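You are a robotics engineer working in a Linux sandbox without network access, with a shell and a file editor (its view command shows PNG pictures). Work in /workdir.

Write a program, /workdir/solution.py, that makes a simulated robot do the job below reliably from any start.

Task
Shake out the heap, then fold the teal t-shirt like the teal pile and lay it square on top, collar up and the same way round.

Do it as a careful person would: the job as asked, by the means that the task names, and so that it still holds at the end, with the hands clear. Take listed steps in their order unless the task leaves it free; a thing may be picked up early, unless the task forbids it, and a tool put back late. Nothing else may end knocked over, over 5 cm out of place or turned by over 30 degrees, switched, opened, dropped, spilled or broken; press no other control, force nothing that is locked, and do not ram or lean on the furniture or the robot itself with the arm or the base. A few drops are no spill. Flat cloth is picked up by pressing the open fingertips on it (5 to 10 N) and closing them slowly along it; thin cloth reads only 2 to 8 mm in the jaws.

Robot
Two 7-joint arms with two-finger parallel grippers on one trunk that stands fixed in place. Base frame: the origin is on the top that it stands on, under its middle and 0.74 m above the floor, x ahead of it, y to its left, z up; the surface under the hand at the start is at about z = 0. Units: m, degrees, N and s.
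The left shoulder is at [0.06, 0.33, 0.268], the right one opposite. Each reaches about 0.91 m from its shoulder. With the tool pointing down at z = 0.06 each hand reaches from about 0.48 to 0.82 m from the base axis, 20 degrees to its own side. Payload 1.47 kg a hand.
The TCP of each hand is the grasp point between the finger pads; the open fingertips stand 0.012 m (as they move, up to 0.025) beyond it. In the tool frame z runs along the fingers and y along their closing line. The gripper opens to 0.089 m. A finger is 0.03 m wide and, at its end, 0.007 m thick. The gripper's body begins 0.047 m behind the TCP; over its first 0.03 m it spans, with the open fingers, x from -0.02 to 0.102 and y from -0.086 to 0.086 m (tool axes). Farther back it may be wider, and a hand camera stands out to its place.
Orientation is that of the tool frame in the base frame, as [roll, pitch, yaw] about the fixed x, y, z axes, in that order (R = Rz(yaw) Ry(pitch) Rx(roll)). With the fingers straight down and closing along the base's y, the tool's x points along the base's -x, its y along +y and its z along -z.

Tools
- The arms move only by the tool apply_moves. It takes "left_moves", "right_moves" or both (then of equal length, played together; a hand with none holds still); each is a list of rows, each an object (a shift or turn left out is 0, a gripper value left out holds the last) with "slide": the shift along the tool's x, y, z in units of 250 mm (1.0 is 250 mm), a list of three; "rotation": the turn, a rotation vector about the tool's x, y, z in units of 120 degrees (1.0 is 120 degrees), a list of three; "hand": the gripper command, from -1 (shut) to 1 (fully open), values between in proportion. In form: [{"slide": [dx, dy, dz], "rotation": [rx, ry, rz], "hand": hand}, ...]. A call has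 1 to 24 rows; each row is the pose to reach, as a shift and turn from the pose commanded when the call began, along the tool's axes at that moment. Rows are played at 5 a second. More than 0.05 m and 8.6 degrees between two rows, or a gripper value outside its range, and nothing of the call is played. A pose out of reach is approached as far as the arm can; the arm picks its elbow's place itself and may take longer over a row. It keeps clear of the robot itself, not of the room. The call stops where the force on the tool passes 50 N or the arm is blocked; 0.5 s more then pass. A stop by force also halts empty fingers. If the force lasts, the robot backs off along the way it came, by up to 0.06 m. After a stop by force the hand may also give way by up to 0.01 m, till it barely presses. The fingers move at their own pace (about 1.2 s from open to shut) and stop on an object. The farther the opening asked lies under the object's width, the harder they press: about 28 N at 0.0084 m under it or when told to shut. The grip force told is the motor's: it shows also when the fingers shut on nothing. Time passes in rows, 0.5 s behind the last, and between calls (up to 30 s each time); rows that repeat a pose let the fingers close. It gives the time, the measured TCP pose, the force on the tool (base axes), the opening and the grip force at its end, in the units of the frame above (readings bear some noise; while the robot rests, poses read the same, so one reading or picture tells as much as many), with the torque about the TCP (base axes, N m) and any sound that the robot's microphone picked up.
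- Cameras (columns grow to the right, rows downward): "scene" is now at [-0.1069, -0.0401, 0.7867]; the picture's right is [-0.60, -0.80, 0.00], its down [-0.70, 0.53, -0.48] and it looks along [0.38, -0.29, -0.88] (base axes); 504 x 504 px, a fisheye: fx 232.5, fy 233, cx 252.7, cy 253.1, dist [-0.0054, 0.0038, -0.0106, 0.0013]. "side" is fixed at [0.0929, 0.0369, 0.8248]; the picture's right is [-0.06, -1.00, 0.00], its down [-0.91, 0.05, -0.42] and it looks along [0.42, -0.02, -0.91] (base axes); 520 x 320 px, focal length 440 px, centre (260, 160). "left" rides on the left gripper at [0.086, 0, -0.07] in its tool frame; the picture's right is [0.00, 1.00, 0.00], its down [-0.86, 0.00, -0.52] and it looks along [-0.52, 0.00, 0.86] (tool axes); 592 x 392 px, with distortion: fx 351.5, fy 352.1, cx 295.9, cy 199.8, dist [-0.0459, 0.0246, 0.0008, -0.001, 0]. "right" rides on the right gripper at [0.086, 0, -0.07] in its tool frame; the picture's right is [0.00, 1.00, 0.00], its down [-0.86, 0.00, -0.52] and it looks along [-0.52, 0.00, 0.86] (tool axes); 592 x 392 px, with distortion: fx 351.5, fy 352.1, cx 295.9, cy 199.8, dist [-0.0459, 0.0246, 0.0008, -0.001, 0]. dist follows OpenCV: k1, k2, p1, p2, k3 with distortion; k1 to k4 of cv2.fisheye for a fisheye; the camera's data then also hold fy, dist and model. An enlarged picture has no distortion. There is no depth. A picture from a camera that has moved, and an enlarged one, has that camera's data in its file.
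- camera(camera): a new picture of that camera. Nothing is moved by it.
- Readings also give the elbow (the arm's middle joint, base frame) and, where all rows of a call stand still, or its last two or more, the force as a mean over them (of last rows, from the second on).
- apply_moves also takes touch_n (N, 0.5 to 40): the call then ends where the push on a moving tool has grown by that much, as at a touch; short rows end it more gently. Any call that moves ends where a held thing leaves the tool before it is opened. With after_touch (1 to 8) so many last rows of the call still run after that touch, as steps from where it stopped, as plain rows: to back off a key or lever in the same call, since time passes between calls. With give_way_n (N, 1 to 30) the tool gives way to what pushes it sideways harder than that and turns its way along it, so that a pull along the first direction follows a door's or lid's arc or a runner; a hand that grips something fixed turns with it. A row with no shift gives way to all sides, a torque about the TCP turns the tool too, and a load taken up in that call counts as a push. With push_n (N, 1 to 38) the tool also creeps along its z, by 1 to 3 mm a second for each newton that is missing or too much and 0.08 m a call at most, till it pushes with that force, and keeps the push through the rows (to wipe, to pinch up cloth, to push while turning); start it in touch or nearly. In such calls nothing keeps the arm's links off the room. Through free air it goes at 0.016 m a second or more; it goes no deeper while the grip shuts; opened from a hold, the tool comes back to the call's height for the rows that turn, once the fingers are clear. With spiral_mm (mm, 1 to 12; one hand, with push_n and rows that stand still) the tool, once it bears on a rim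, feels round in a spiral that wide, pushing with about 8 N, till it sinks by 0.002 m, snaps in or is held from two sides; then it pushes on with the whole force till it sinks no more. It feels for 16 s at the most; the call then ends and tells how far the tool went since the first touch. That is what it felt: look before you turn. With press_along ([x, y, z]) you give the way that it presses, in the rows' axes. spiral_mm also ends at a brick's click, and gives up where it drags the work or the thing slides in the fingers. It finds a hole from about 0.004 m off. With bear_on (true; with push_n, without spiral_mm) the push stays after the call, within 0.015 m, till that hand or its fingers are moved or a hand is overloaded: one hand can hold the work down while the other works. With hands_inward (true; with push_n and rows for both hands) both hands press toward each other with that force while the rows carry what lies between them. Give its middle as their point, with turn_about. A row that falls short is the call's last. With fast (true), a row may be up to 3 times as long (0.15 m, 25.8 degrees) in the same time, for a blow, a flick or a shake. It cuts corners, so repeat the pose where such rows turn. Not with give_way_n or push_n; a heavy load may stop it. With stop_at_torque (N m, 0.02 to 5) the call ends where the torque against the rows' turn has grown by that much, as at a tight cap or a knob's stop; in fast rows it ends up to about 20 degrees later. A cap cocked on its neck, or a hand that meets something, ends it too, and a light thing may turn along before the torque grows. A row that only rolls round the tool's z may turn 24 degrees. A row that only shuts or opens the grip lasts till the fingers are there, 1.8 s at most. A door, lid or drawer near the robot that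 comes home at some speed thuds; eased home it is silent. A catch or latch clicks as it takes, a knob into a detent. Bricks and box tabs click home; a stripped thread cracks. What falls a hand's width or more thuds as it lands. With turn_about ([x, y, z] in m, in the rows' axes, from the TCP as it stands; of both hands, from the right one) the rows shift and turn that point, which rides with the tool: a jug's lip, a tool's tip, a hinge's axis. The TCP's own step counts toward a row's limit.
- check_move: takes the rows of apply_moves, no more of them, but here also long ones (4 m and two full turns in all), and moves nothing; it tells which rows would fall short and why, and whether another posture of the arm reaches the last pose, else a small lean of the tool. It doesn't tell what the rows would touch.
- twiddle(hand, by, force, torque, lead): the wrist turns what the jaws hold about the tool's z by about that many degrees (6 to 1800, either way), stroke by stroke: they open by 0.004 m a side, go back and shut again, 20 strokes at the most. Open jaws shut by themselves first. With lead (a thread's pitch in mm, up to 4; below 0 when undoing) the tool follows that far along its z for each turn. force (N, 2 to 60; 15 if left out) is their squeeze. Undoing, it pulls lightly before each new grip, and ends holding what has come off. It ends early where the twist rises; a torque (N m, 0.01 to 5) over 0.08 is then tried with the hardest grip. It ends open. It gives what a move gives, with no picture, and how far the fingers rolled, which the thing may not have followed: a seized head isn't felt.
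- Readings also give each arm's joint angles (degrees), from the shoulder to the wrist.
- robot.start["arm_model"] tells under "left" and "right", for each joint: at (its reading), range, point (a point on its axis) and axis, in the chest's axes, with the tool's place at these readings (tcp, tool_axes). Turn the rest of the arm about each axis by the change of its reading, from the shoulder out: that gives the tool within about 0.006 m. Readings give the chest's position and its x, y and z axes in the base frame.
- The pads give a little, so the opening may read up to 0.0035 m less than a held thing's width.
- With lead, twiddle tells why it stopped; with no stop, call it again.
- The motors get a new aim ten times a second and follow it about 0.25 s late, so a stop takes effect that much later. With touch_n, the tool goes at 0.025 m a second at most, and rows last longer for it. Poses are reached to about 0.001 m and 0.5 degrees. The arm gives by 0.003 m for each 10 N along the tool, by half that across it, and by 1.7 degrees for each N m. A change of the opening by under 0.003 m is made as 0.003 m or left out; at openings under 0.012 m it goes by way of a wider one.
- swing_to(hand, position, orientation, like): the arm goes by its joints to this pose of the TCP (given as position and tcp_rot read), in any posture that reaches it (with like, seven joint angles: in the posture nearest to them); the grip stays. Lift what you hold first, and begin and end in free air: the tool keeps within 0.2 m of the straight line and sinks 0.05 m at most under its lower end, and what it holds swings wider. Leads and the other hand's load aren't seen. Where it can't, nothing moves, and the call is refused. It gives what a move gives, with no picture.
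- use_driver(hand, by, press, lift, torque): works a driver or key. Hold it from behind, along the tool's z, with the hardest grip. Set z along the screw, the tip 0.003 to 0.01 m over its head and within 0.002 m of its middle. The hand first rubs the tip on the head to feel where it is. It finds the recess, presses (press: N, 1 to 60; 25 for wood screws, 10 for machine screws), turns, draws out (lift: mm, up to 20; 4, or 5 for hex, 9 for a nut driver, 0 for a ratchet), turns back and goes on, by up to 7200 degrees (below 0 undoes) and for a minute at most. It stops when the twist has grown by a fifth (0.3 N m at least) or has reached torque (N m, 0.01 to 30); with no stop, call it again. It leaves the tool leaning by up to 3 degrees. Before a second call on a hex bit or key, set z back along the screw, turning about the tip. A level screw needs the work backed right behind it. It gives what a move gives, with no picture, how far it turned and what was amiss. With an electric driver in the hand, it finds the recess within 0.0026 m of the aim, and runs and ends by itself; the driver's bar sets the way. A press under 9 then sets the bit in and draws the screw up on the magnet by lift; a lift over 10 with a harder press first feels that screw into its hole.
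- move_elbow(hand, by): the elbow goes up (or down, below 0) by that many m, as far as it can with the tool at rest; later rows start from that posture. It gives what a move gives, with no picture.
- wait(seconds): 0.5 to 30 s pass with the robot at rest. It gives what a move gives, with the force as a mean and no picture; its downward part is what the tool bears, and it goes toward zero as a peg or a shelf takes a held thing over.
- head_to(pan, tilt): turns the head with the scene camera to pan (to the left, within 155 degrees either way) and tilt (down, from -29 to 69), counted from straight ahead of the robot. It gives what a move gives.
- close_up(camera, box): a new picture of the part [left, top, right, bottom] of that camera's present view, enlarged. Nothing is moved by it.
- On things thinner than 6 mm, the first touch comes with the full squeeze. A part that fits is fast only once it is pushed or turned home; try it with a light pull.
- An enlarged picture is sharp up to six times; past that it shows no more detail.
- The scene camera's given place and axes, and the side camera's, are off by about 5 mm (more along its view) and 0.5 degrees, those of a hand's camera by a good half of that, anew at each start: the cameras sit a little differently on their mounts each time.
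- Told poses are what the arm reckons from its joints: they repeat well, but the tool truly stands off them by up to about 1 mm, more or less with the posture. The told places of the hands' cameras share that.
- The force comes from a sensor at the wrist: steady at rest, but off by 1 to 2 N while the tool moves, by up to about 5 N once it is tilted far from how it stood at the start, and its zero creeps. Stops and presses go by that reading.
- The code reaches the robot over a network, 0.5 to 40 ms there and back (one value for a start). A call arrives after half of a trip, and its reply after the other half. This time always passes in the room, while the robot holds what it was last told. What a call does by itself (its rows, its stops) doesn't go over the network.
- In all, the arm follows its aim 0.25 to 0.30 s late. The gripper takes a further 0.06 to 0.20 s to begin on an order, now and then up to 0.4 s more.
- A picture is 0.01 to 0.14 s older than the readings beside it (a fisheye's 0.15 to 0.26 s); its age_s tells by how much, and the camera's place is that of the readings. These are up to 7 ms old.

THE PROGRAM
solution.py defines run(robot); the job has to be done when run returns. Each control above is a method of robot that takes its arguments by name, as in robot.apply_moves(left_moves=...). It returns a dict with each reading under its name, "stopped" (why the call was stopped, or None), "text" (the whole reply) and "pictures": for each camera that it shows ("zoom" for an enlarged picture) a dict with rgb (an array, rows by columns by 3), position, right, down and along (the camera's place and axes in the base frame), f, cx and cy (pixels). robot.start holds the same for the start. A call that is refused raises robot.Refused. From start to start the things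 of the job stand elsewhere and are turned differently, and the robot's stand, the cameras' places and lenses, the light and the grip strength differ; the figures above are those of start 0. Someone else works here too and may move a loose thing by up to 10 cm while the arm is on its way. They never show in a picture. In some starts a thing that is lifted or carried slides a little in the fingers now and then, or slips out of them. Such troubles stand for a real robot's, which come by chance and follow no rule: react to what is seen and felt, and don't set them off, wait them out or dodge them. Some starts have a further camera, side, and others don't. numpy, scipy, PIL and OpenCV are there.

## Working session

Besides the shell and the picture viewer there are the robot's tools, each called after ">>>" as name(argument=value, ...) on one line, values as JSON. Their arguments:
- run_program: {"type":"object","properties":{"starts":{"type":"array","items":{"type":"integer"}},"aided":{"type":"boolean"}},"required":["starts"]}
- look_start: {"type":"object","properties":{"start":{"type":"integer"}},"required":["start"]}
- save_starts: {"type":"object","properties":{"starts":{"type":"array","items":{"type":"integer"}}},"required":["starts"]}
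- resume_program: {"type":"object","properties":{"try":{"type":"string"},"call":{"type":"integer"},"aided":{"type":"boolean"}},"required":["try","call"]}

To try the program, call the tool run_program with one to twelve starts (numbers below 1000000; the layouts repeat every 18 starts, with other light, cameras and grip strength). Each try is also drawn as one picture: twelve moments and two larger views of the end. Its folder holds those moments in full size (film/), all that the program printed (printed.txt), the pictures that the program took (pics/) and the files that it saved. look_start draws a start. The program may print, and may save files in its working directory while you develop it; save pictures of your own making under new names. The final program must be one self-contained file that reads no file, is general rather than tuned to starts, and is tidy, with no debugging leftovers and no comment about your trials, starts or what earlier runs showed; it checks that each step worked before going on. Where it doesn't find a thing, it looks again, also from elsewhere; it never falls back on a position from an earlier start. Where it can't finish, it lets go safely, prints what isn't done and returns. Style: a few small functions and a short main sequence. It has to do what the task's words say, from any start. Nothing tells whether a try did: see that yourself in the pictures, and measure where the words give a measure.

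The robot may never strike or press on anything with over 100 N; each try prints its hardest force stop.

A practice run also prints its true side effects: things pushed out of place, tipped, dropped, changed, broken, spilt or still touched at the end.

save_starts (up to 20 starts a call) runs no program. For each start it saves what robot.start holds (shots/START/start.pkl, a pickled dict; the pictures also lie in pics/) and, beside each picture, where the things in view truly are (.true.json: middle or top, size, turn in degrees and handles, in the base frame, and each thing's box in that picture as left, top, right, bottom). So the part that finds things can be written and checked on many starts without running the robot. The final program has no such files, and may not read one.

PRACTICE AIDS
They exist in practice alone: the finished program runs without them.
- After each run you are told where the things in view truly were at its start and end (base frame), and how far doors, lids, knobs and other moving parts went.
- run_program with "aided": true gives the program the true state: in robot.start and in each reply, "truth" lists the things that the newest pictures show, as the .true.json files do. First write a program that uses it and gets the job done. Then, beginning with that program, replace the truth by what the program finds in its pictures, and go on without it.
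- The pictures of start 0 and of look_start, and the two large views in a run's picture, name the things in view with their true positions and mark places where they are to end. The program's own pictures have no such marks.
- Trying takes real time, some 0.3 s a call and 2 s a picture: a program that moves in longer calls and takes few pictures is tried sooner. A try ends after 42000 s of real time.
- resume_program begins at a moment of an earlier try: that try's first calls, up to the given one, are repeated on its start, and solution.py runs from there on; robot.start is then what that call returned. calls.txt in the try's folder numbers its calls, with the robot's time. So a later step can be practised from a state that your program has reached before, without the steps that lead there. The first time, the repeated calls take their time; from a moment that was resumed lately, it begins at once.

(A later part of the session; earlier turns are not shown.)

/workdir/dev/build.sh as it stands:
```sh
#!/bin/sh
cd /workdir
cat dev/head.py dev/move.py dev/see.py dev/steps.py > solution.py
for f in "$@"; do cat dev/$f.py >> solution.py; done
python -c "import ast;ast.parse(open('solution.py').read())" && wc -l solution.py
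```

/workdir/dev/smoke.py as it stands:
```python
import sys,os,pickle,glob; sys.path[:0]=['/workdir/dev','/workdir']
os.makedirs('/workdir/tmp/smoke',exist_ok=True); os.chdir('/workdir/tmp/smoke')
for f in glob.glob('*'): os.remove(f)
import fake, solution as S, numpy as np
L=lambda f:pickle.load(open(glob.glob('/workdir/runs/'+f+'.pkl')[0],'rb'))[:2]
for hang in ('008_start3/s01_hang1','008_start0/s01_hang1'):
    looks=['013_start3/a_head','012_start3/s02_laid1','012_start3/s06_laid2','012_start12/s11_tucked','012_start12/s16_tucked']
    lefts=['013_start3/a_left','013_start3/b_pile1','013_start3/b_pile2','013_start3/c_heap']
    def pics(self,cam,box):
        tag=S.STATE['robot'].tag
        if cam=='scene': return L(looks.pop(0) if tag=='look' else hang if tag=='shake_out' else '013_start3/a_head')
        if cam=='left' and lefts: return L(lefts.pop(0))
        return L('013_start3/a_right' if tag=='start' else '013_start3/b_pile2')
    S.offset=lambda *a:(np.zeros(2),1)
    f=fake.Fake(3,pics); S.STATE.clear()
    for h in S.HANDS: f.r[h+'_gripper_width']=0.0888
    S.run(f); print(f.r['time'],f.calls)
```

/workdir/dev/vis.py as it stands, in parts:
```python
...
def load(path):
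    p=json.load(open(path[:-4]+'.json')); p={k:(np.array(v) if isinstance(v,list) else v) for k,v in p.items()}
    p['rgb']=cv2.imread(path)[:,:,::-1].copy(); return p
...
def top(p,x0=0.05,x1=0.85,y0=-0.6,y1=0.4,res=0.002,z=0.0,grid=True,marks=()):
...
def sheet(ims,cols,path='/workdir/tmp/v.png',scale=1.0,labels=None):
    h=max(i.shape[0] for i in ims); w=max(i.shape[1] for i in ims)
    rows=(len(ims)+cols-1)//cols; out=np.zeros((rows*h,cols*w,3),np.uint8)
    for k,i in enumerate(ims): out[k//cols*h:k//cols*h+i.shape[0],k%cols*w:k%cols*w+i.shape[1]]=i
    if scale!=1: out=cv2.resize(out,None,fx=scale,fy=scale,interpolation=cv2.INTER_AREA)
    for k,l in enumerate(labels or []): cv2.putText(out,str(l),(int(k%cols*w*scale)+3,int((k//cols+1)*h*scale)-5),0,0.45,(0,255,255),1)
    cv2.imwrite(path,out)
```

```bash
cd /workdir
cat > dev/sheet.py <<'E'
"""sheet.py 'glob,glob' cols [x0 x1 y0 y1 res z]: rectified views of logged pictures; raw pictures with 'raw'"""
import sys; sys.path.insert(0,'/workdir/dev')
from vis import *
fs=[]
for g in sys.argv[1].split(','): fs+=sorted(glob.glob('/workdir/runs/'+g+'.pkl'))
cols=int(sys.argv[2]); raw=sys.argv[3:4]==['raw']
a=[float(v) for v in sys.argv[3+raw:]] or [0.12,0.76,-0.5,0.2,0.002]
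ims=[];labels=[]
for f in fs:
    p,t,r=pickle.load(open(f,'rb'))
    s=[x for x in (t or []) if x['name']=='teal t-shirt']
    im=cv2.resize(p['rgb'][:,:,::-1],None,fx=a[0],fy=a[0]) if raw else top(p,*a[:5],z=a[5] if len(a)>5 else 0.004,marks=(s[0]['own_corners']+[s[0]['neck']]) if s else ())
    ims.append(np.clip(im.astype(np.float32)*min(2.5,190/np.percentile(im,90)),0,255).astype(np.uint8)); labels.append(f.split('start',1)[-1][:-4])
sheet(ims,cols,labels=labels)
E
for s in 0 8 1 6 3 12; do echo "--- $s"; grep -v '^ #' runs/014_start$s/log.txt | grep -v '^    truth\|^  File\|^    [~^a-z]' | cut -c1-215 | head -42; done; python dev/sheet.py '014_start1/*look*,014_start6/*look*,014_start3/*look*,014_start12/*look*,014_start0/*look*,014_start8/*look*' 6 0.12 0.76 -0.5 0.2 0.0025
```

```text
--- 0
   camera error [3.114, -0.576, 2.959]
   camera error [0.922, -3.022, -0.713]
   free [0.076, -0.446, 0.754]
PILE [0.306, 0.186] [-20.283, 0.214, 0.178, 0.036, 0.899] head error [0.006, -0.009, 0.0] neck [0.645, -0.077] left 0.067 {'name': 'folded teal t-shirt', 'centre': [0.304, 0.184, 0.031], 'size': [0.189, 0.229, 0.021
LOOK area 0.030 motif [0.46, -0.086] 0.0019
== shake_out
   offset [-0.004, -0.004] agreement 0.95 spot [0.535, -0.016]
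   offset [-0.004, 0.0] agreement 0.78 spot [0.365, -0.123]
LOOK area 0.084 motif [0.546, -0.286] 0.0042 fault 0.0026 w 0.325 head -95.3 len 0.301 corners [[0.696, -0.068], [0.372, -0.051]] hem [0.13, -0.195] most [0.172, -0.244]
== shake_out
    !! left hand out of reach, approached as far as the arm can: row 7 (row 7: the arm is stretched; short by 0.008 m and 3.0 degrees)
   offset [0.0, 0.0] agreement 0.00 spot [0.694, -0.322]
Trying again: the shirt has been moved
== let_go
    !! left hand out of reach, approached as far as the arm can: row 1 (row 1: the arm is stretched; short by 0.009 m and 3.0 degrees)
Traceback (most recent call last):
<run_path>.Trouble: the shirt has been moved

During handling of the above exception, another exception occurred:

Traceback (most recent call last):
<run_path>.Trouble: left hand out of reach, approached as far as the arm can: row 1 (row 1: the arm is stretched; short by 0.009 m and 3.0 degrees)

END neck [0.303, -0.295, 0.002] corners [[0.523, -0.407, 0.007], [0.435, -0.116, 0.01], [0.144, -0.199, 0.003], [0.142, -0.445, 0.009]] own [[0.43, -0.121, 0.002], [0.144, -0.199, 0.003], [0.154, -0.43, 0.001], [0.5
--- 8
   camera error [1.094, -0.066, -0.38]
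   camera error [0.481, -1.414, -1.867]
   free [0.074, -0.454, 0.742]
PILE [0.303, 0.169] [22.249, 0.215, 0.178, 0.035, 0.902] head error [0.012, 0.004, 0.0] neck [0.645, -0.072] left 0.078 {'name': 'folded teal t-shirt', 'centre': [0.302, 0.167, 0.031], 'size': [0.189, 0.229, 0.021],
LOOK area 0.029 motif [0.457, -0.079] 0.0022
== shake_out
   offset [-0.004, -0.004] agreement 0.94 spot [0.533, -0.016]
   offset [-0.002, 0.0] agreement 0.76 spot [0.365, -0.122]
LOOK area 0.077 motif [0.594, -0.256] 0.0039 fault 0.0047 w 0.334 head -84.7 len 0.326 corners [[0.7, -0.051], [0.367, -0.067]] hem [0.124, -0.209] most [0.131, -0.239]
== shake_out
    !! left hand out of reach, approached as far as the arm can: row 7 (row 7: the arm is stretched; short by 0.01 m and 4.0 degrees)
Trying again: left hand out of reach, approached as far as the arm can: row 7 (row 7: the arm is stretched; short by 0.01 m and 4.0 degrees)
== let_go
Traceback (most recent call last):
<run_path>.Trouble: left hand out of reach, approached as far as the arm can: row 7 (row 7: the arm is stretched; short by 0.01 m and 4.0 degrees)

During handling of the above exception, another exception occurred:

Traceback (most recent call last):
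Refused: row 1 steps farther than a row can; nothing moved

END neck [0.056, -0.421, 0.002] corners [[-0.135, -0.428, 0.002], [0.191, -0.624, 0.007], [0.262, -0.356, 0.012], [-0.022, -0.251, 0.012]] own [[0.258, -0.357, 0.003], [-0.021, -0.255, 0.002], [-0.126, -0.425, 0.011
--- 1
   camera error [1.55, -2.324, 0.76]
   camera error [2.935, -3.259, -0.347]
   free [0.176, -0.358, 0.752]
PILE [0.32, 0.275] [-0.0, 0.212, 0.174, 0.039, 0.89] head error [0.004, 0.001, 0.0] neck [0.645, 0.021] left 0.177 {'name': 'folded teal t-shirt', 'centre': [0.319, 0.274, 0.031], 'size': [0.189, 0.229, 0.021], 'yaw
LOOK area 0.029 motif [0.457, 0.024] 0.0023
== shake_out
   offset [-0.004, -0.004] agreement 0.94 spot [0.533, 0.083]
   offset [-0.002, -0.002] agreement 0.79 spot [0.364, -0.024]
LOOK area 0.089 motif [0.53, -0.188] 0.0066 fault 0.0012 w 0.322 head -94.5 len 0.303 corners [[0.688, 0.038], [0.367, 0.065]] hem [0.139, -0.183] most [0.183, -0.251]
== lay_flat
   offset [-0.01, 0.004] agreement 0.99 spot [0.669, 0.025]
   offset [-0.004, 0.002] agreement 0.99 spot [0.384, 0.048]
LOOK area 0.144 motif [0.49, -0.072] 0.0093 fault 0.0010 w 0.317 head 29.4 len 0.437 corners [[0.186, -0.066], [0.346, -0.339]] hem [0.155, -0.162] most [0.207, -0.253]
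== tuck 1 0.065
   offset [-0.007, 0.002] agreement 0.97 spot [0.563, 0.068]
   offset [-0.004, 0.0] agreement 0.99 spot [0.244, -0.122]
LOOK area 0.110 motif [0.461, -0.005] 0.0090 fault 0.0010 w 0.232 head 30.0 len 0.436 corners [[0.191, -0.069], [0.306, -0.271]] hem [0.08, -0.153] most [0.088, -0.251]
== tuck -1 -0.008
   offset [-0.012, 0.01] agreement 0.95 spot [0.614, -0.017]
   offset [-0.006, 0.002] agreement 0.97 spot [0.288, -0.195]
LOOK area 0.070 motif [0.471, -0.009] 0.0093 fault 0.0011 w 0.164 head 30.5 len 0.433 corners [[0.193, -0.069], [0.274, -0.211]] hem [0.09, -0.073] most [0.091, -0.081]
== stack
   offset [-0.016, -0.002] agreement 0.96 spot [0.383, 0.021]
   offset [-0.011, -0.003] agreement 0.83 spot [0.446, -0.086]
== stack_faults
On the pile ['it sticks out by 3.0 cm']
END neck [0.096, 0.004, 0.043] corners [[-0.107, -0.079, 0.049], [0.099, -0.086, 0.049], [0.073, 0.119, 0.046], [-0.11, 0.08, 0.057]] own [[0.063, 0.061, 0.057], [0.061, -0.065, 0.05], [0.039, 0.001, 0.053], [0.044,
--- 6
   camera error [-0.307, -2.43, -0.719]
   camera error [-0.599, -2.479, -2.932]
   free [0.146, -0.408, 0.678]
PILE [0.294, 0.237] [15.461, 0.214, 0.178, 0.036, 0.891] head error [0.016, 0.008, 0.0] neck [0.594, -0.022] left 0.138 {'name': 'folded teal t-shirt', 'centre': [0.293, 0.237, 0.031], 'size': [0.189, 0.229, 0.021],
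LOOK area 0.028 motif [0.402, -0.031] 0.0013
== shake_out
   offset [-0.004, -0.004] agreement 0.94 spot [0.483, 0.032]
   offset [0.0, 0.002] agreement 0.82 spot [0.314, -0.076]
LOOK area 0.077 motif [0.535, -0.2] 0.0040 fault 0.0021 w 0.313 head -90.5 len 0.303 corners [[0.671, 0.015], [0.359, 0.011]] hem [0.134, -0.178] most [0.164, -0.249]
== shake_out
   offset [-0.016, -0.003] agreement 0.94 spot [0.678, -0.247]
   offset [-0.01, -0.002] agreement 0.96 spot [0.308, -0.192]
LOOK area 0.094 motif [0.611, -0.152] 0.0072 fault 0.0016 w 0.319 head 5.8 len 0.320 corners [[0.339, -0.017], [0.379, -0.333]] hem [0.162, -0.157] most [0.196, -0.209]
== lay_flat
   offset [-0.006, -0.003] agreement 0.99 spot [0.356, -0.033]
   offset [-0.006, -0.004] agreement 0.99 spot [0.392, -0.314]
LOOK area 0.137 motif [0.432, -0.116] 0.0089 fault 0.0009 w 0.315 head 28.4 len 0.431 corners [[0.135, -0.104], [0.287, -0.38]] hem [0.152, -0.163] most [0.186, -0.206]
== tuck 1 0.065
   offset [-0.001, 0.001] agreement 0.97 spot [0.506, 0.026]
   offset [-0.007, -0.002] agreement 0.98 spot [0.189, -0.156]
LOOK area 0.107 motif [0.409, -0.048] 0.0077 fault 0.0010 w 0.240 head 28.8 len 0.432 corners [[0.141, -0.099], [0.255, -0.309]] hem [0.085, -0.155] most [0.092, -0.241]
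== tuck -1 -0.008
   offset [-0.004, 0.002] agreement 0.95 spot [0.563, -0.065]
   offset [-0.008, -0.002] agreement 0.98 spot [0.239, -0.233]
LOOK area 0.070 motif [0.416, -0.054] 0.0081 fault 0.0015 w 0.158 head 30.9 len 0.425 corners [[0.147, -0.11], [0.226, -0.247]] hem [0.09, -0.068] most [0.097, -0.087]
== stack
   offset [-0.011, -0.005] agreement 0.97 spot [0.325, -0.023]
   offset [-0.011, -0.003] agreement 0.94 spot [0.389, -0.13]
== stack_faults
On the pile ['it sticks out by 2.5 cm']
END neck [0.113, 0.001, 0.042] corners [[-0.108, -0.089, 0.059], [0.113, -0.082, 0.06], [0.069, 0.121, 0.035], [-0.118, 0.09, 0.057]] own [[0.037, 0.053, 0.046], [0.064, -0.055, 0.046], [0.043, -0.006, 0.055], [0.05
--- 3
   camera error [-2.008, -4.304, -6.261]
   camera error [0.16, -2.506, -0.343]
   free [0.062, -0.456, 0.762]
PILE [0.309, 0.182] [-12.995, 0.213, 0.177, 0.037, 0.892] head error [0.001, -0.002, 0.0] neck [0.645, -0.08] left 0.06 {'name': 'folded teal t-shirt', 'centre': [0.306, 0.182, 0.031], 'size': [0.189, 0.229, 0.021],
LOOK area 0.033 motif False 0.0000
== shake_out
   offset [-0.002, -0.001] agreement 0.79 spot [0.538, -0.018]
   offset [0.001, 0.004] agreement 0.96 spot [0.369, -0.125]
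LOOK area 0.097 motif [0.625, -0.193] 0.0065 fault 0.0013 w 0.318 head 6.2 len 0.321 corners [[0.345, -0.06], [0.389, -0.375]] hem [0.162, -0.156] most [0.188, -0.23]
== lay_flat
   offset [-0.014, 0.0] agreement 0.99 spot [0.363, -0.076]
   offset [-0.013, 0.002] agreement 0.98 spot [0.401, -0.356]
LOOK area 0.143 motif [0.493, -0.176] 0.0090 fault 0.0014 w 0.311 head 29.9 len 0.440 corners [[0.193, -0.175], [0.351, -0.443]] hem [0.151, -0.161] most [0.213, -0.21]
== tuck 1 0.065
   offset [-0.009, 0.001] agreement 0.97 spot [0.569, -0.031]
   offset [-0.016, 0.008] agreement 0.99 spot [0.248, -0.226]
LOOK area 0.110 motif [0.465, -0.112] 0.0084 fault 0.0008 w 0.243 head 29.6 len 0.435 corners [[0.195, -0.169], [0.314, -0.38]] hem [0.084, -0.158] most [0.091, -0.233]
== tuck -1 -0.008
   offset [-0.013, 0.008] agreement 0.95 spot [0.62, -0.126]
   offset [-0.016, 0.008] agreement 0.98 spot [0.294, -0.301]
LOOK area 0.071 motif [0.474, -0.117] 0.0091 fault 0.0013 w 0.166 head 30.5 len 0.432 corners [[0.198, -0.173], [0.281, -0.317]] hem [0.092, -0.074] most [0.093, -0.087]
== stack
   offset [-0.018, 0.0] agreement 0.97 spot [0.387, -0.086]
   offset [-0.021, 0.006] agreement 0.90 spot [0.45, -0.193]
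== stack_faults
On the pile ['it sticks out by 2.4 cm']
END neck [0.095, -0.004, 0.043] corners [[0.095, -0.093, 0.051], [0.086, 0.092, 0.055], [-0.111, 0.084, 0.056], [-0.11, -0.086, 0.052]] own [[0.066, 0.089, 0.045], [0.076, -0.048, 0.05], [0.022, -0.008, 0.047], [0.0
--- 12
   camera error [1.398, -1.117, -1.12]
   camera error [1.873, 0.785, -0.772]
   free [0.076, -0.46, 0.73]
PILE [0.312, 0.17] [2.386, 0.213, 0.175, 0.039, 0.905] head error [0.024, 0.001, 0.0] neck [0.645, -0.081] left 0.077 {'name': 'folded teal t-shirt', 'centre': [0.31, 0.172, 0.031], 'size': [0.189, 0.229, 0.021], 'y
LOOK area 0.032 motif False 0.0000
== shake_out
   offset [0.0, 0.0] agreement 0.79 spot [0.538, -0.018]
   offset [0.0, 0.006] agreement 0.97 spot [0.369, -0.126]
LOOK area 0.096 motif [0.62, -0.195] 0.0065 fault 0.0015 w 0.320 head 10.0 len 0.326 corners [[0.342, -0.066], [0.39, -0.382]] hem [0.176, -0.145] most [0.19, -0.233]
== lay_flat
   offset [-0.014, 0.001] agreement 0.99 spot [0.359, -0.081]
   offset [-0.016, 0.0] agreement 0.99 spot [0.402, -0.362]
LOOK area 0.142 motif [0.495, -0.178] 0.0092 fault 0.0007 w 0.318 head 29.5 len 0.438 corners [[0.193, -0.169], [0.351, -0.446]] hem [0.156, -0.163] most [0.214, -0.21]
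== tuck 1 0.065
   offset [-0.005, 0.001] agreement 0.98 spot [0.57, -0.034]
   offset [-0.014, 0.0] agreement 0.98 spot [0.25, -0.225]
LOOK area 0.106 motif [0.467, -0.109] 0.0088 fault 0.0008 w 0.234 head 30.3 len 0.434 corners [[0.202, -0.172], [0.319, -0.375]] hem [0.079, -0.155] most [0.082, -0.236]
== tuck -1 -0.008
   offset [-0.011, 0.01] agreement 0.96 spot [0.622, -0.12]
   offset [-0.016, 0.002] agreement 0.98 spot [0.3, -0.298]
LOOK area 0.068 motif [0.475, -0.113] 0.0095 fault 0.0012 w 0.165 head 30.5 len 0.431 corners [[0.202, -0.172], [0.285, -0.314]] hem [0.087, -0.078] most [0.086, -0.083]
== stack
   offset [-0.016, 0.002] agreement 0.97 spot [0.392, -0.086]
   offset [-0.021, 0.003] agreement 0.87 spot [0.455, -0.193]
== stack_faults
On the pile []
END neck [0.103, 0.013, 0.043] corners [[-0.107, -0.085, 0.056], [0.098, -0.086, 0.048], [0.09, 0.101, 0.059], [-0.109, 0.084, 0.058]] own [[0.077, 0.059, 0.059], [0.072, -0.066, 0.045], [0.046, -0.031, 0.047], [0.0
```

View /workdir/tmp/v.png

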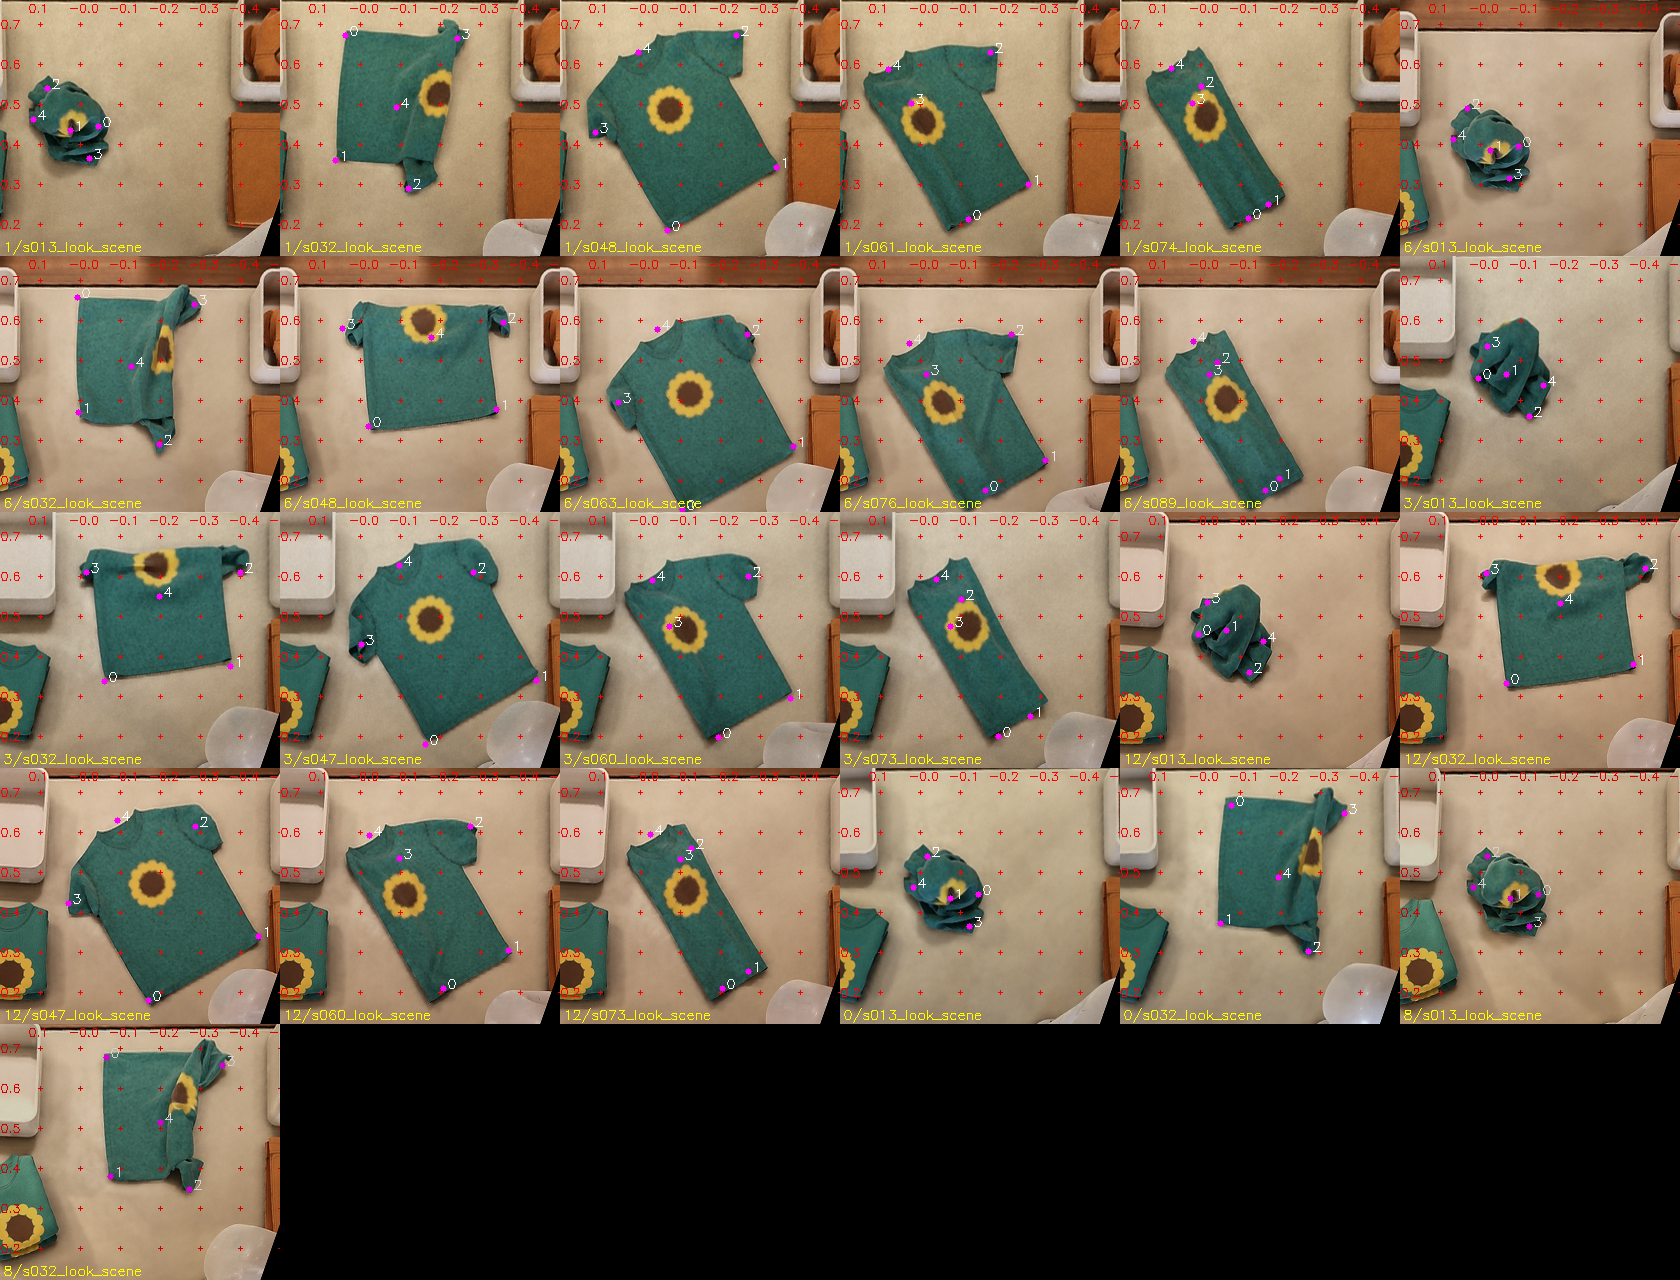

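```bash
cd /workdir && ls && cat dev/build.sh && cat dev/head.py dev/move.py && wc -l dev/*.py
```

```text
dev
pics
runs
shots
solution.py
start0
tmp
#!/bin/sh
cd /workdir
cat dev/head.py dev/move.py dev/see.py dev/steps.py > solution.py
for f in "$@"; do cat dev/$f.py >> solution.py; done
python -c "import ast;ast.parse(open('solution.py').read())" && wc -l solution.py
"""Shake out the teal t-shirt, fold it like the teal pile and lay it on top of that pile.

The heap is taken by its outermost ends, shaken and laid down, which frees the hem. By the hem the shirt is
shaken again and laid flat, face up. Both sides are tucked under, and the strip is lifted by its middle,
so that it hangs folded in two, and laid on the pile. Every step starts from a fresh look at the shirt.
"""
import cv2
import numpy as np
from scipy.spatial.transform import Rotation as Rot

HANDS = ('left', 'right')
SIDE = {'left': 1, 'right': -1}
SHOULDER = {'left': np.array([0.06, 0.33, 0.268]), 'right': np.array([0.06, -0.33, 0.268])}
PARK = {'left': np.array([0.33, 0.42, 0.30]), 'right': np.array([0.33, -0.54, 0.30])}       # out of the head's sight
READY = {'left': np.array([0.36, 0.17, 0.27]), 'right': np.array([0.40, -0.40, 0.27])}      # free air to turn the wrists in
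FAST = 0.62          # m a second, for empty hands
TIP = 0.024          # fingertips beyond the TCP while the jaws are less than half open
LIE = 30             # heading at which the flat shirt has its neck in reach of the left hand, its hem of the right


class Trouble(Exception):
    """A step did not come out as it should."""


def unit(v):
    v = np.asarray(v, float)
    return v / max(np.linalg.norm(v), 1e-9)


def heading(v):
    return np.degrees(np.arctan2(v[1], v[0]))


def way(angle):
    return np.array([np.cos(np.radians(angle)), np.sin(np.radians(angle))])


def at(xy, z):
    return np.array([xy[0], xy[1], z], float)


# ---------------------------------------------------------------- moving

def needed_lean(hand, p, tilt):
    """By how much more the fingers must lean from or toward the shoulder (degrees, as a level vector) for easy reach."""
    d = p - SHOULDER[hand]
    extra = np.outer(np.arange(1, 340) // 2 * 0.5 * (-1) ** np.arange(339), unit(d[:2]))
    lean = np.radians(tilt + extra)
    angle = np.linalg.norm(lean, axis=1)
    fingers = np.c_[lean * np.sinc(angle / np.pi)[:, None], -np.cos(angle)]
    flange = d - 0.247 * fingers
    along = (flange * fingers).sum(1)
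    aside = flange - along[:, None] * fingers
    wrist = flange - 0.076 * aside / np.linalg.norm(aside, axis=1)[:, None]
    span = np.linalg.norm(wrist, axis=1)
    fault = np.maximum(abs(span - 0.4) - 0.235, 0) + np.maximum(0.12 - wrist[:, :2] @ unit(d[:2]), 0)
    return extra[np.argmin(fault)]


def tool_rotation(hand, pose):
    """pose: x, y, z, yaw, tilt x, tilt y. At yaw 0 the fingers close along y and the camera is on the robot's side."""
    lean = pose[4:6] + needed_lean(hand, pose[:3], pose[4:6])
    return Rot.from_rotvec([lean[1], -lean[0], 0], degrees=True) * Rot.from_euler('yz', [180, pose[3]], degrees=True)


def yaw_at(hand, xy, wrist):
    """The yaw that the hand has at xy with its last joint at the angle wrist."""
    return wrist + heading(xy[:2] - SHOULDER[hand][:2]) + 180 * SIDE[hand]


def to(p=None, yaw=None, tilt=None, grip=None):
    """A waypoint; what is left out stays as it is."""
    return p, yaw, tilt, grip


class Arms:
    """Moves both hands along waypoints given in the base frame."""

    def __init__(self, robot):
        self.robot = robot
        self.reply = robot.start
        self.pose = {h: np.r_[self.position(h), (self.reply[h + '_tcp_rot'][2] + 360) % 360 - 180, 0, 0] for h in HANDS}

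    def position(self, hand):
        return np.array(self.reply[hand + '_position'], float)

    def rotation(self, hand):
        return Rot.from_euler('xyz', self.reply[hand + '_tcp_rot'], degrees=True)

    def opening(self, hand):
        return self.reply[hand + '_gripper_width']

    def holds(self, hand):
        return 0.001 < self.opening(hand) < 0.02

    def rows(self, hand, steps):
        p0, back = self.position(hand), self.rotation(hand).inv()
        rows = []
        for pose, grip in steps:
            row = {'slide': (back.apply(pose[:3] - p0) / 0.25).tolist(),
                   'rotation': ((back * tool_rotation(hand, pose)).as_rotvec(degrees=True) / 120).tolist()}
            if grip is not None:
                row['hand'] = float(np.clip(grip / 0.0445 - 1, -1, 1))
            rows.append(row)
        return rows

    def play(self, steps, **options):
        """steps: for each hand a list of (pose, grip), one a row."""
        while steps:
            count = min(24, len(next(iter(steps.values()))))
            for h, todo in steps.items():
                back = self.rotation(h).inv()
                far = [k for k, (pose, _) in enumerate(todo[:count]) if (back * tool_rotation(h, pose)).magnitude() > 2.0]
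                count = max(1, min([count] + far))
            self.reply = self.robot.apply_moves(**{h + '_moves': self.rows(h, s[:count]) for h, s in steps.items()}, **options)
            for h in steps:
                self.pose[h] = steps[h][count - 1][0].copy()
            short = [line for line in self.reply['text'].splitlines() if 'out of reach' in line]
            miss = max(np.linalg.norm(self.position(h) - self.pose[h][:3]) for h in steps)
            if self.reply['stopped'] or (short and miss > 0.01):
                for h in steps:
                    self.settle(h)
                raise Trouble(self.reply['stopped'] or short[0])
            steps = {h: s[count:] for h, s in steps.items() if s[count:]}

    def settle(self, hand):
        """Take the measured pose as the planned one."""
        rot, pose = self.rotation(hand), self.pose[hand]
        fingers = rot.apply([0, 0, 1])
        lean = unit(fingers[:2]) * np.degrees(np.arccos(np.clip(-fingers[2], -1, 1)))
        upright = Rot.from_rotvec([-lean[1], lean[0], 0], degrees=True) * rot
        yaw = heading(upright.apply([-1, 0, 0]))
        p = self.position(hand)
        self.pose[hand] = np.r_[p, pose[3] + (yaw - pose[3] + 180) % 360 - 180, lean]

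    def swing(self, hand, p, yaw):
        """Go by the joints to the plain posture, elbow up, with the hand at p and turned as near to yaw as the wrist allows."""
        side, reach = SIDE[hand], heading(p - SHOULDER[hand])
        wrist = np.clip(yaw - yaw_at(hand, p, 0), -165, 165)
        pose = np.r_[p, yaw_at(hand, p, wrist), 0, 0]
        self.reply = self.robot.swing_to(hand=hand, position=p.tolist(), like=[-side * reach, -25, 0, 140, 0, 65, float(side * wrist)],
                                         orientation=tool_rotation(hand, pose).as_euler('xyz', degrees=True).tolist())
        self.pose[hand] = pose

    def move(self, speed=0.22, ease=0, **ways):
        """From waypoint to waypoint, the hands together, at about that many m a second.

        With ease (seconds) the hands gather and lose speed gradually and pass through the waypoints."""
        ways = {h: w if isinstance(w, list) else [w] for h, w in ways.items()}
        fast = speed > 0.24
        turn = np.clip(speed * 34, 7.2, 22)
        poses = {h: [self.pose[h]] for h in ways}
        grips = {h: [None] for h in ways}
        for h in ways:
            for p, yaw, tilt, grip in ways[h]:
                last = poses[h][-1]
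                goal = np.r_[last[:3] if p is None else p, last[3] if yaw is None else yaw, last[4:] if tilt is None else tilt]
                poses[h] += list(np.linspace(last, goal, 13)[1:])
                grips[h] += [grip] * 12
        cost = 1e-6
        for h in ways:
            poses[h] = np.array(poses[h])
            rots = Rot.concatenate([tool_rotation(h, q) for q in poses[h]])
            cost = np.maximum(cost, np.degrees((rots[:-1].inv() * rots[1:]).magnitude()) / turn)
            cost = np.maximum(cost, np.linalg.norm(np.diff(poses[h][:, :3], axis=0), axis=1) * 5 / speed)
        total = np.r_[0, np.cumsum(cost)]
        if ease:
            pace = np.cumsum(np.convolve(np.ones(int(np.ceil(total[-1]))), np.ones(int(ease * 5))))
            marks = pace / pace[-1] * total[-1]
        else:
            marks = np.concatenate([np.linspace(a, b, max(1, int(np.ceil(b - a - 1e-3))) + 1)[1:]
                                    for a, b in zip(total[:-1:12], total[12::12])])
        places = np.interp(marks, total, np.arange(len(total)))
        self.play({h: [(np.array([np.interp(k, np.arange(len(total)), column) for column in poses[h].T]), grips[h][int(np.ceil(k - 1e-6))])
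                       for k in places] for h in ways}, **({'fast': True} if fast else {}))

    def park(self):
        self.move(FAST, **{h: [to(at(self.pose[h], max(0.16, self.pose[h][2]))), to(PARK[h], tilt=(0, 0))] for h in HANDS})

    def best_yaw(self, hand, closing, stations, camera=None):
        """A yaw whose jaws close along the heading closing and that suits the wrist at all stations (place, turn)."""
        def cost(yaw):
            wrist = max(abs(yaw + turn - yaw_at(hand, xy, 0)) for xy, turn in stations)
            wrong_side = camera is not None and way(yaw + 180) @ camera < 0
            return 0.3 * abs(yaw - self.pose[hand][3]) + wrist + 20 * max(wrist - 155, 0) + 5000 * wrong_side
        return min((closing - 90 + 180 * k for k in range(-4, 5)), key=cost)

    def carry(self, half, path, speed=0.22, ease=0, wrists=None):
        """Take the cloth that both hands hold along path: (middle, height, heading from right hand to left[, tilt]).

        The hands stay half from the middle and turn with the heading, or else keep the given wrist angles."""
        start = (heading(self.pose['left'] - self.pose['right']) + 90) % 360 - 90
        ways = {h: [] for h in HANDS}
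        for middle, z, across, *tilt in path:
            for h in HANDS:
                p = at(middle + SIDE[h] * half * way(across), z)
                ways[h].append(to(p, yaw_at(h, p, wrists[h]) if wrists else self.pose[h][3] + across - start, *tilt))
        self.move(speed, ease, **ways)
        self.check_hold()

    def shake(self):
        jerks = [(0.05, -0.08), (-0.03, 0)] * 2 + [(0, 0)]
        self.play({h: [(self.pose[h] + [x, 0, z, 0, 0, 0], None) for x, z in jerks] for h in HANDS}, fast=True)
        self.check_hold()

    def check_hold(self):
        if not all(self.holds(h) for h in HANDS):
            raise Trouble('the shirt has slipped out of a hand')

    def release(self, opening=0.03, hands=HANDS):
        self.move(**{h: [to(grip=opening), to(self.pose[h][:3] + [0, 0, 0.04])] for h in hands})
   137 dev/base.py
    39 dev/dbg.py
    26 dev/e1.py
    18 dev/e2.py
    74 dev/e3.py
    60 dev/e4.py
   196 dev/e5.py
   187 dev/e6.py
    48 dev/fake.py
    20 dev/head.py
    37 dev/look.py
   161 dev/motion.py
   191 dev/move.py
   164 dev/see.py
    14 dev/sheet.py
    15 dev/show.py
    17 dev/smoke.py
   300 dev/steps.py
    13 dev/t1.py
    13 dev/t2.py
    21 dev/t3.py
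    19 dev/t4.py
    24 dev/t5.py
    12 dev/t6.py
    22 dev/t7.py
     5 dev/t8.py
    18 dev/tops.py
    35 dev/vis.py
    91 dev/wrap.py
  1977 total
```

```bash
cd /workdir && cat dev/see.py
```

```text
# ---------------------------------------------------------------- seeing

CELL = 0.002         # pictures are laid out on a level grid of such cells
GRID = np.array([0.08, -0.62]) + CELL * np.indices((390, 580)).transpose(1, 2, 0)
FLAT = 0.004         # height of cloth that lies flat on the table


def project(picture, points):
    """Pixels at which points of the base frame show."""
    x, y, z = ((points - picture['position']) @ np.array(picture[axis]) for axis in ('right', 'down', 'along'))
    x, y = x / np.maximum(z, 1e-3), y / np.maximum(z, 1e-3)
    if picture.get('dist') is not None:
        k1, k2, p1, p2, k3 = picture['dist']
        r = np.minimum(x * x + y * y, 1.5)
        radial = 1 + r * (k1 + r * (k2 + r * k3))
        x, y = x * (radial + 2 * p1 * y + 2 * p2 * x) + p2 * r, y * (radial + 2 * p2 * x + 2 * p1 * y) + p1 * r
    return np.stack([picture['f'] * x + picture['cx'], picture.get('fy', picture['f']) * y + picture['cy']], -1)


def grown(mask, by):
    return cv2.distanceTransform((~mask).astype(np.uint8), cv2.DIST_L2, 5) * CELL <= by


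def around(xy, radius):
    return ((GRID - xy) ** 2).sum(-1) < radius ** 2


class View:
    """The upper share of a picture as it lies on the level plane at height z."""

    def __init__(self, picture, z=FLAT, share=1.0):
        rgb = cv2.GaussianBlur(picture['rgb'][:int(share * len(picture['rgb']))].astype(np.float32), (0, 0), 0.8)
        pixels = project(picture, np.dstack([GRID, np.full(GRID.shape[:2], z)])).astype(np.float32)
        self.rgb = cv2.remap(rgb, pixels, None, cv2.INTER_LINEAR)
        self.seen = ((pixels > 1) & (pixels < np.array(rgb.shape[1::-1]) - 2)).all(-1)
        r, g, b = np.moveaxis(self.rgb, -1, 0)
        self.teal = (g > 1.22 * r + 2) & (g > 0.7 * b)
        self.yellow = (g > 1.8 * b + 10) & (r > g) & (r < 1.45 * g)

    def garments(self, without=False):
        """The pieces of teal cloth in view, the largest first."""
        cloth = ((self.teal | self.yellow) & ~np.array(without)).astype(np.uint8)
        cloth = cv2.morphologyEx(cv2.medianBlur(cloth, 3), cv2.MORPH_CLOSE, np.ones((5, 5)))
        contours = sorted(cv2.findContours(cloth, cv2.RETR_EXTERNAL, cv2.CHAIN_APPROX_NONE)[0], key=cv2.contourArea, reverse=True)
        found = [Garment(self, c) for c in contours if cv2.contourArea(c) * CELL ** 2 > 0.012]
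        return [g for g in found if self.teal[g.mask].mean() > 0.5]


def motif_of(yellow):
    """Middle and area of the print whose yellow cells are given."""
    points = GRID[cv2.medianBlur(yellow.astype(np.uint8), 3) > 0].astype(np.float32)
    if len(points) > 50:
        points = points[np.linalg.norm(points - np.median(points, 0), axis=1) < 0.08]
    if len(points) <= 50:
        return None, 0.0
    moments = cv2.moments(cv2.convexHull(points / CELL))
    return np.array([moments['m10'], moments['m01']]) / max(moments['m00'], 1) * CELL, moments['m00'] * CELL ** 2


class Garment:
    """A piece of cloth in a view: its outline, its middle, and its print as far as that shows."""

    def __init__(self, view, contour):
        self.view = view
        self.mask = cv2.drawContours(np.zeros(view.teal.shape, np.uint8), [contour], 0, 1, -1) > 0
        self.outline = GRID[contour[:, 0, 1], contour[:, 0, 0]]
        self.middle, self.area = GRID[self.mask].mean(0), self.mask.sum() * CELL ** 2
        self.motif, self.motif_area = motif_of(view.yellow & self.mask)

    def box(self):
        """Middle, sides and heading of the first side of the smallest rectangle round it."""
        return cv2.minAreaRect(self.outline.astype(np.float32))

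    def ends(self, direction=None):
        """Two spots just inside its outermost ends, in that direction or else on its longest diameter."""
        hull = cv2.convexHull(self.outline.astype(np.float32))[:, 0]
        between = hull[:, None] - hull
        spans = np.linalg.norm(between, axis=2) if direction is None else between @ direction
        tips = hull[list(divmod(spans.argmax(), len(hull)))]
        return [tip + 0.023 * unit(GRID[self.mask & around(tip, 0.03)].mean(0) - tip) for tip in tips]


class Body:
    """Hem and sides of a shirt that lies open, neck toward the heading angle; u runs to the neck and v to the left."""

    def __init__(self, outline, angle):
        for _ in range(3):
            self.along, self.across = way(angle), way(angle + 90)
            u, v = outline @ self.along, outline @ self.across
            lower = (u > u.min() + 0.05) & (u < u.min() + 0.55 * np.ptp(u))
            middle, half = (v[lower].max() + v[lower].min()) / 2, np.ptp(v[lower]) / 2
            hem = (u < u.mean()) & (abs(v - middle) < half - 0.035)
            edges = [(v[hem], u[hem])] + [(u[lower & (side * (v - middle) > 0)], v[lower & (side * (v - middle) > 0)]) for side in (1, -1)]
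            if min(len(a) for a, _ in edges) < 20:
                self.fault = np.inf
                return
            lines = [np.polyfit(a, b, 1) for a, b in edges]
            angle += np.degrees(np.arctan(lines[1][0] + lines[2][0])) / 2
        self.hem, self.sides = lines[0], {1: lines[1], -1: lines[2]}
        self.u, self.v, self.length = u, v, np.ptp(u)
        self.width = np.linalg.norm(self.corner(1) - self.corner(-1))
        self.fault = (np.mean([np.std(b - np.polyval(line, a)) for (a, b), line in zip(edges, lines)])
                      + 0.01 * abs(lines[0][0]) + 0.01 * abs(lines[1][0] - lines[2][0]))

    def point(self, u, v):
        return u * self.along + v * self.across

    def corner(self, side):
        (a, b), (c, d) = self.hem, self.sides[side]
        u = (a * d + b) / (1 - a * c)
        return self.point(u, c * u + d)


def camera_error(reply, hand, pictures):
    """How far the hand's camera sits off its told place (in its own axes), by where the open fingers show.

    The last picture belongs to reply; the others, of other backgrounds, help to tell the fingers from dark things."""
    picture = pictures[-1]
    bright = cv2.GaussianBlur(np.max([p['rgb'].max(2) for p in pictures], 0).astype(np.float32), (0, 0), 1)
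    dark = np.clip(3 - bright / (np.percentile(bright, 3) + 1), -1, 1).astype(np.float32)
    tool = Rot.from_euler('xyz', reply[hand + '_tcp_rot'], degrees=True)
    half = reply[hand + '_gripper_width'] / 2
    slopes, shifts = [], []
    for side in (1, -1):
        finger = reply[hand + '_position'] + tool.apply(
            [(x, side * (half + y), z) for x in (0.015, -0.015) for y in (0, 0.008) for z in (0.012, -0.02)])
        pixels = project(picture, finger)
        shape = cv2.fillConvexPoly(np.zeros_like(dark), cv2.convexHull(np.round(pixels).astype(np.int32)), 1)
        shape = 2 * shape - cv2.dilate(shape, np.ones((13, 13)))
        u, v = np.round(pixels[0]).astype(int)
        score = cv2.matchTemplate(dark[v - 38:v + 93, u - 68:u + 68], shape[v - 10:v + 65, u - 40:u + 40], cv2.TM_CCORR)
        shifts += list(np.array(cv2.minMaxLoc(score)[3]) - 28)
        slopes += list((project(picture, finger[0] - 0.001 * camera_axes(picture)) - pixels[0]).T / 0.001)
    error, misfit = np.linalg.lstsq(np.array(slopes), np.array(shifts, float), rcond=None)[:2]
    return error if misfit.sum() < 16 else np.zeros(3)


def camera_axes(picture):
    return np.array([picture[axis] for axis in ('right', 'down', 'along')])


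def find_body(garment, pile):
    """The best fit of hem and sides, or None where the shirt lies open neither in its width nor in its length."""
    fits = [b for b in (Body(garment.outline, angle) for angle in range(0, 360, 15)) if b.fault < 0.008]
    fits = [b for b in fits if 0.8 < b.width / pile.width < 2.1 and (b.width > 1.55 * pile.width or b.length > 1.75 * pile.length)]
    if garment.motif is not None:
        fits = [b for b in fits if (garment.motif - b.corner(1)) @ b.along > 0.52 * b.length]
    return min(fits, key=lambda b: b.fault, default=None)


def offset(view, guide, spot, radius):
    """The shift from where the guide view has the cloth round spot to where this view has it, and how well they then agree."""
    near = view.seen & around(spot, radius)
    if near.sum() * CELL ** 2 < radius ** 2:
        return np.zeros(2), 0.0
    j, i, wide, high = cv2.boundingRect(near.astype(np.uint8))
    span = 18
    patch = (near * (2.0 * view.teal - 1)).astype(np.float32)[i:i + high, j:j + wide]
    field = np.pad(2.0 * guide.teal - 1, span).astype(np.float32)[i:i + high + 2 * span, j:j + wide + 2 * span]
    shifts = (span - np.indices((2 * span + 1,) * 2).reshape(2, -1).T) * CELL
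    score = cv2.matchTemplate(field, patch, cv2.TM_CCORR).ravel() / near.sum() - 0.3 * np.linalg.norm(shifts, axis=1)
    return shifts[score >= score.max() - 0.002].mean(0), score.max()
```

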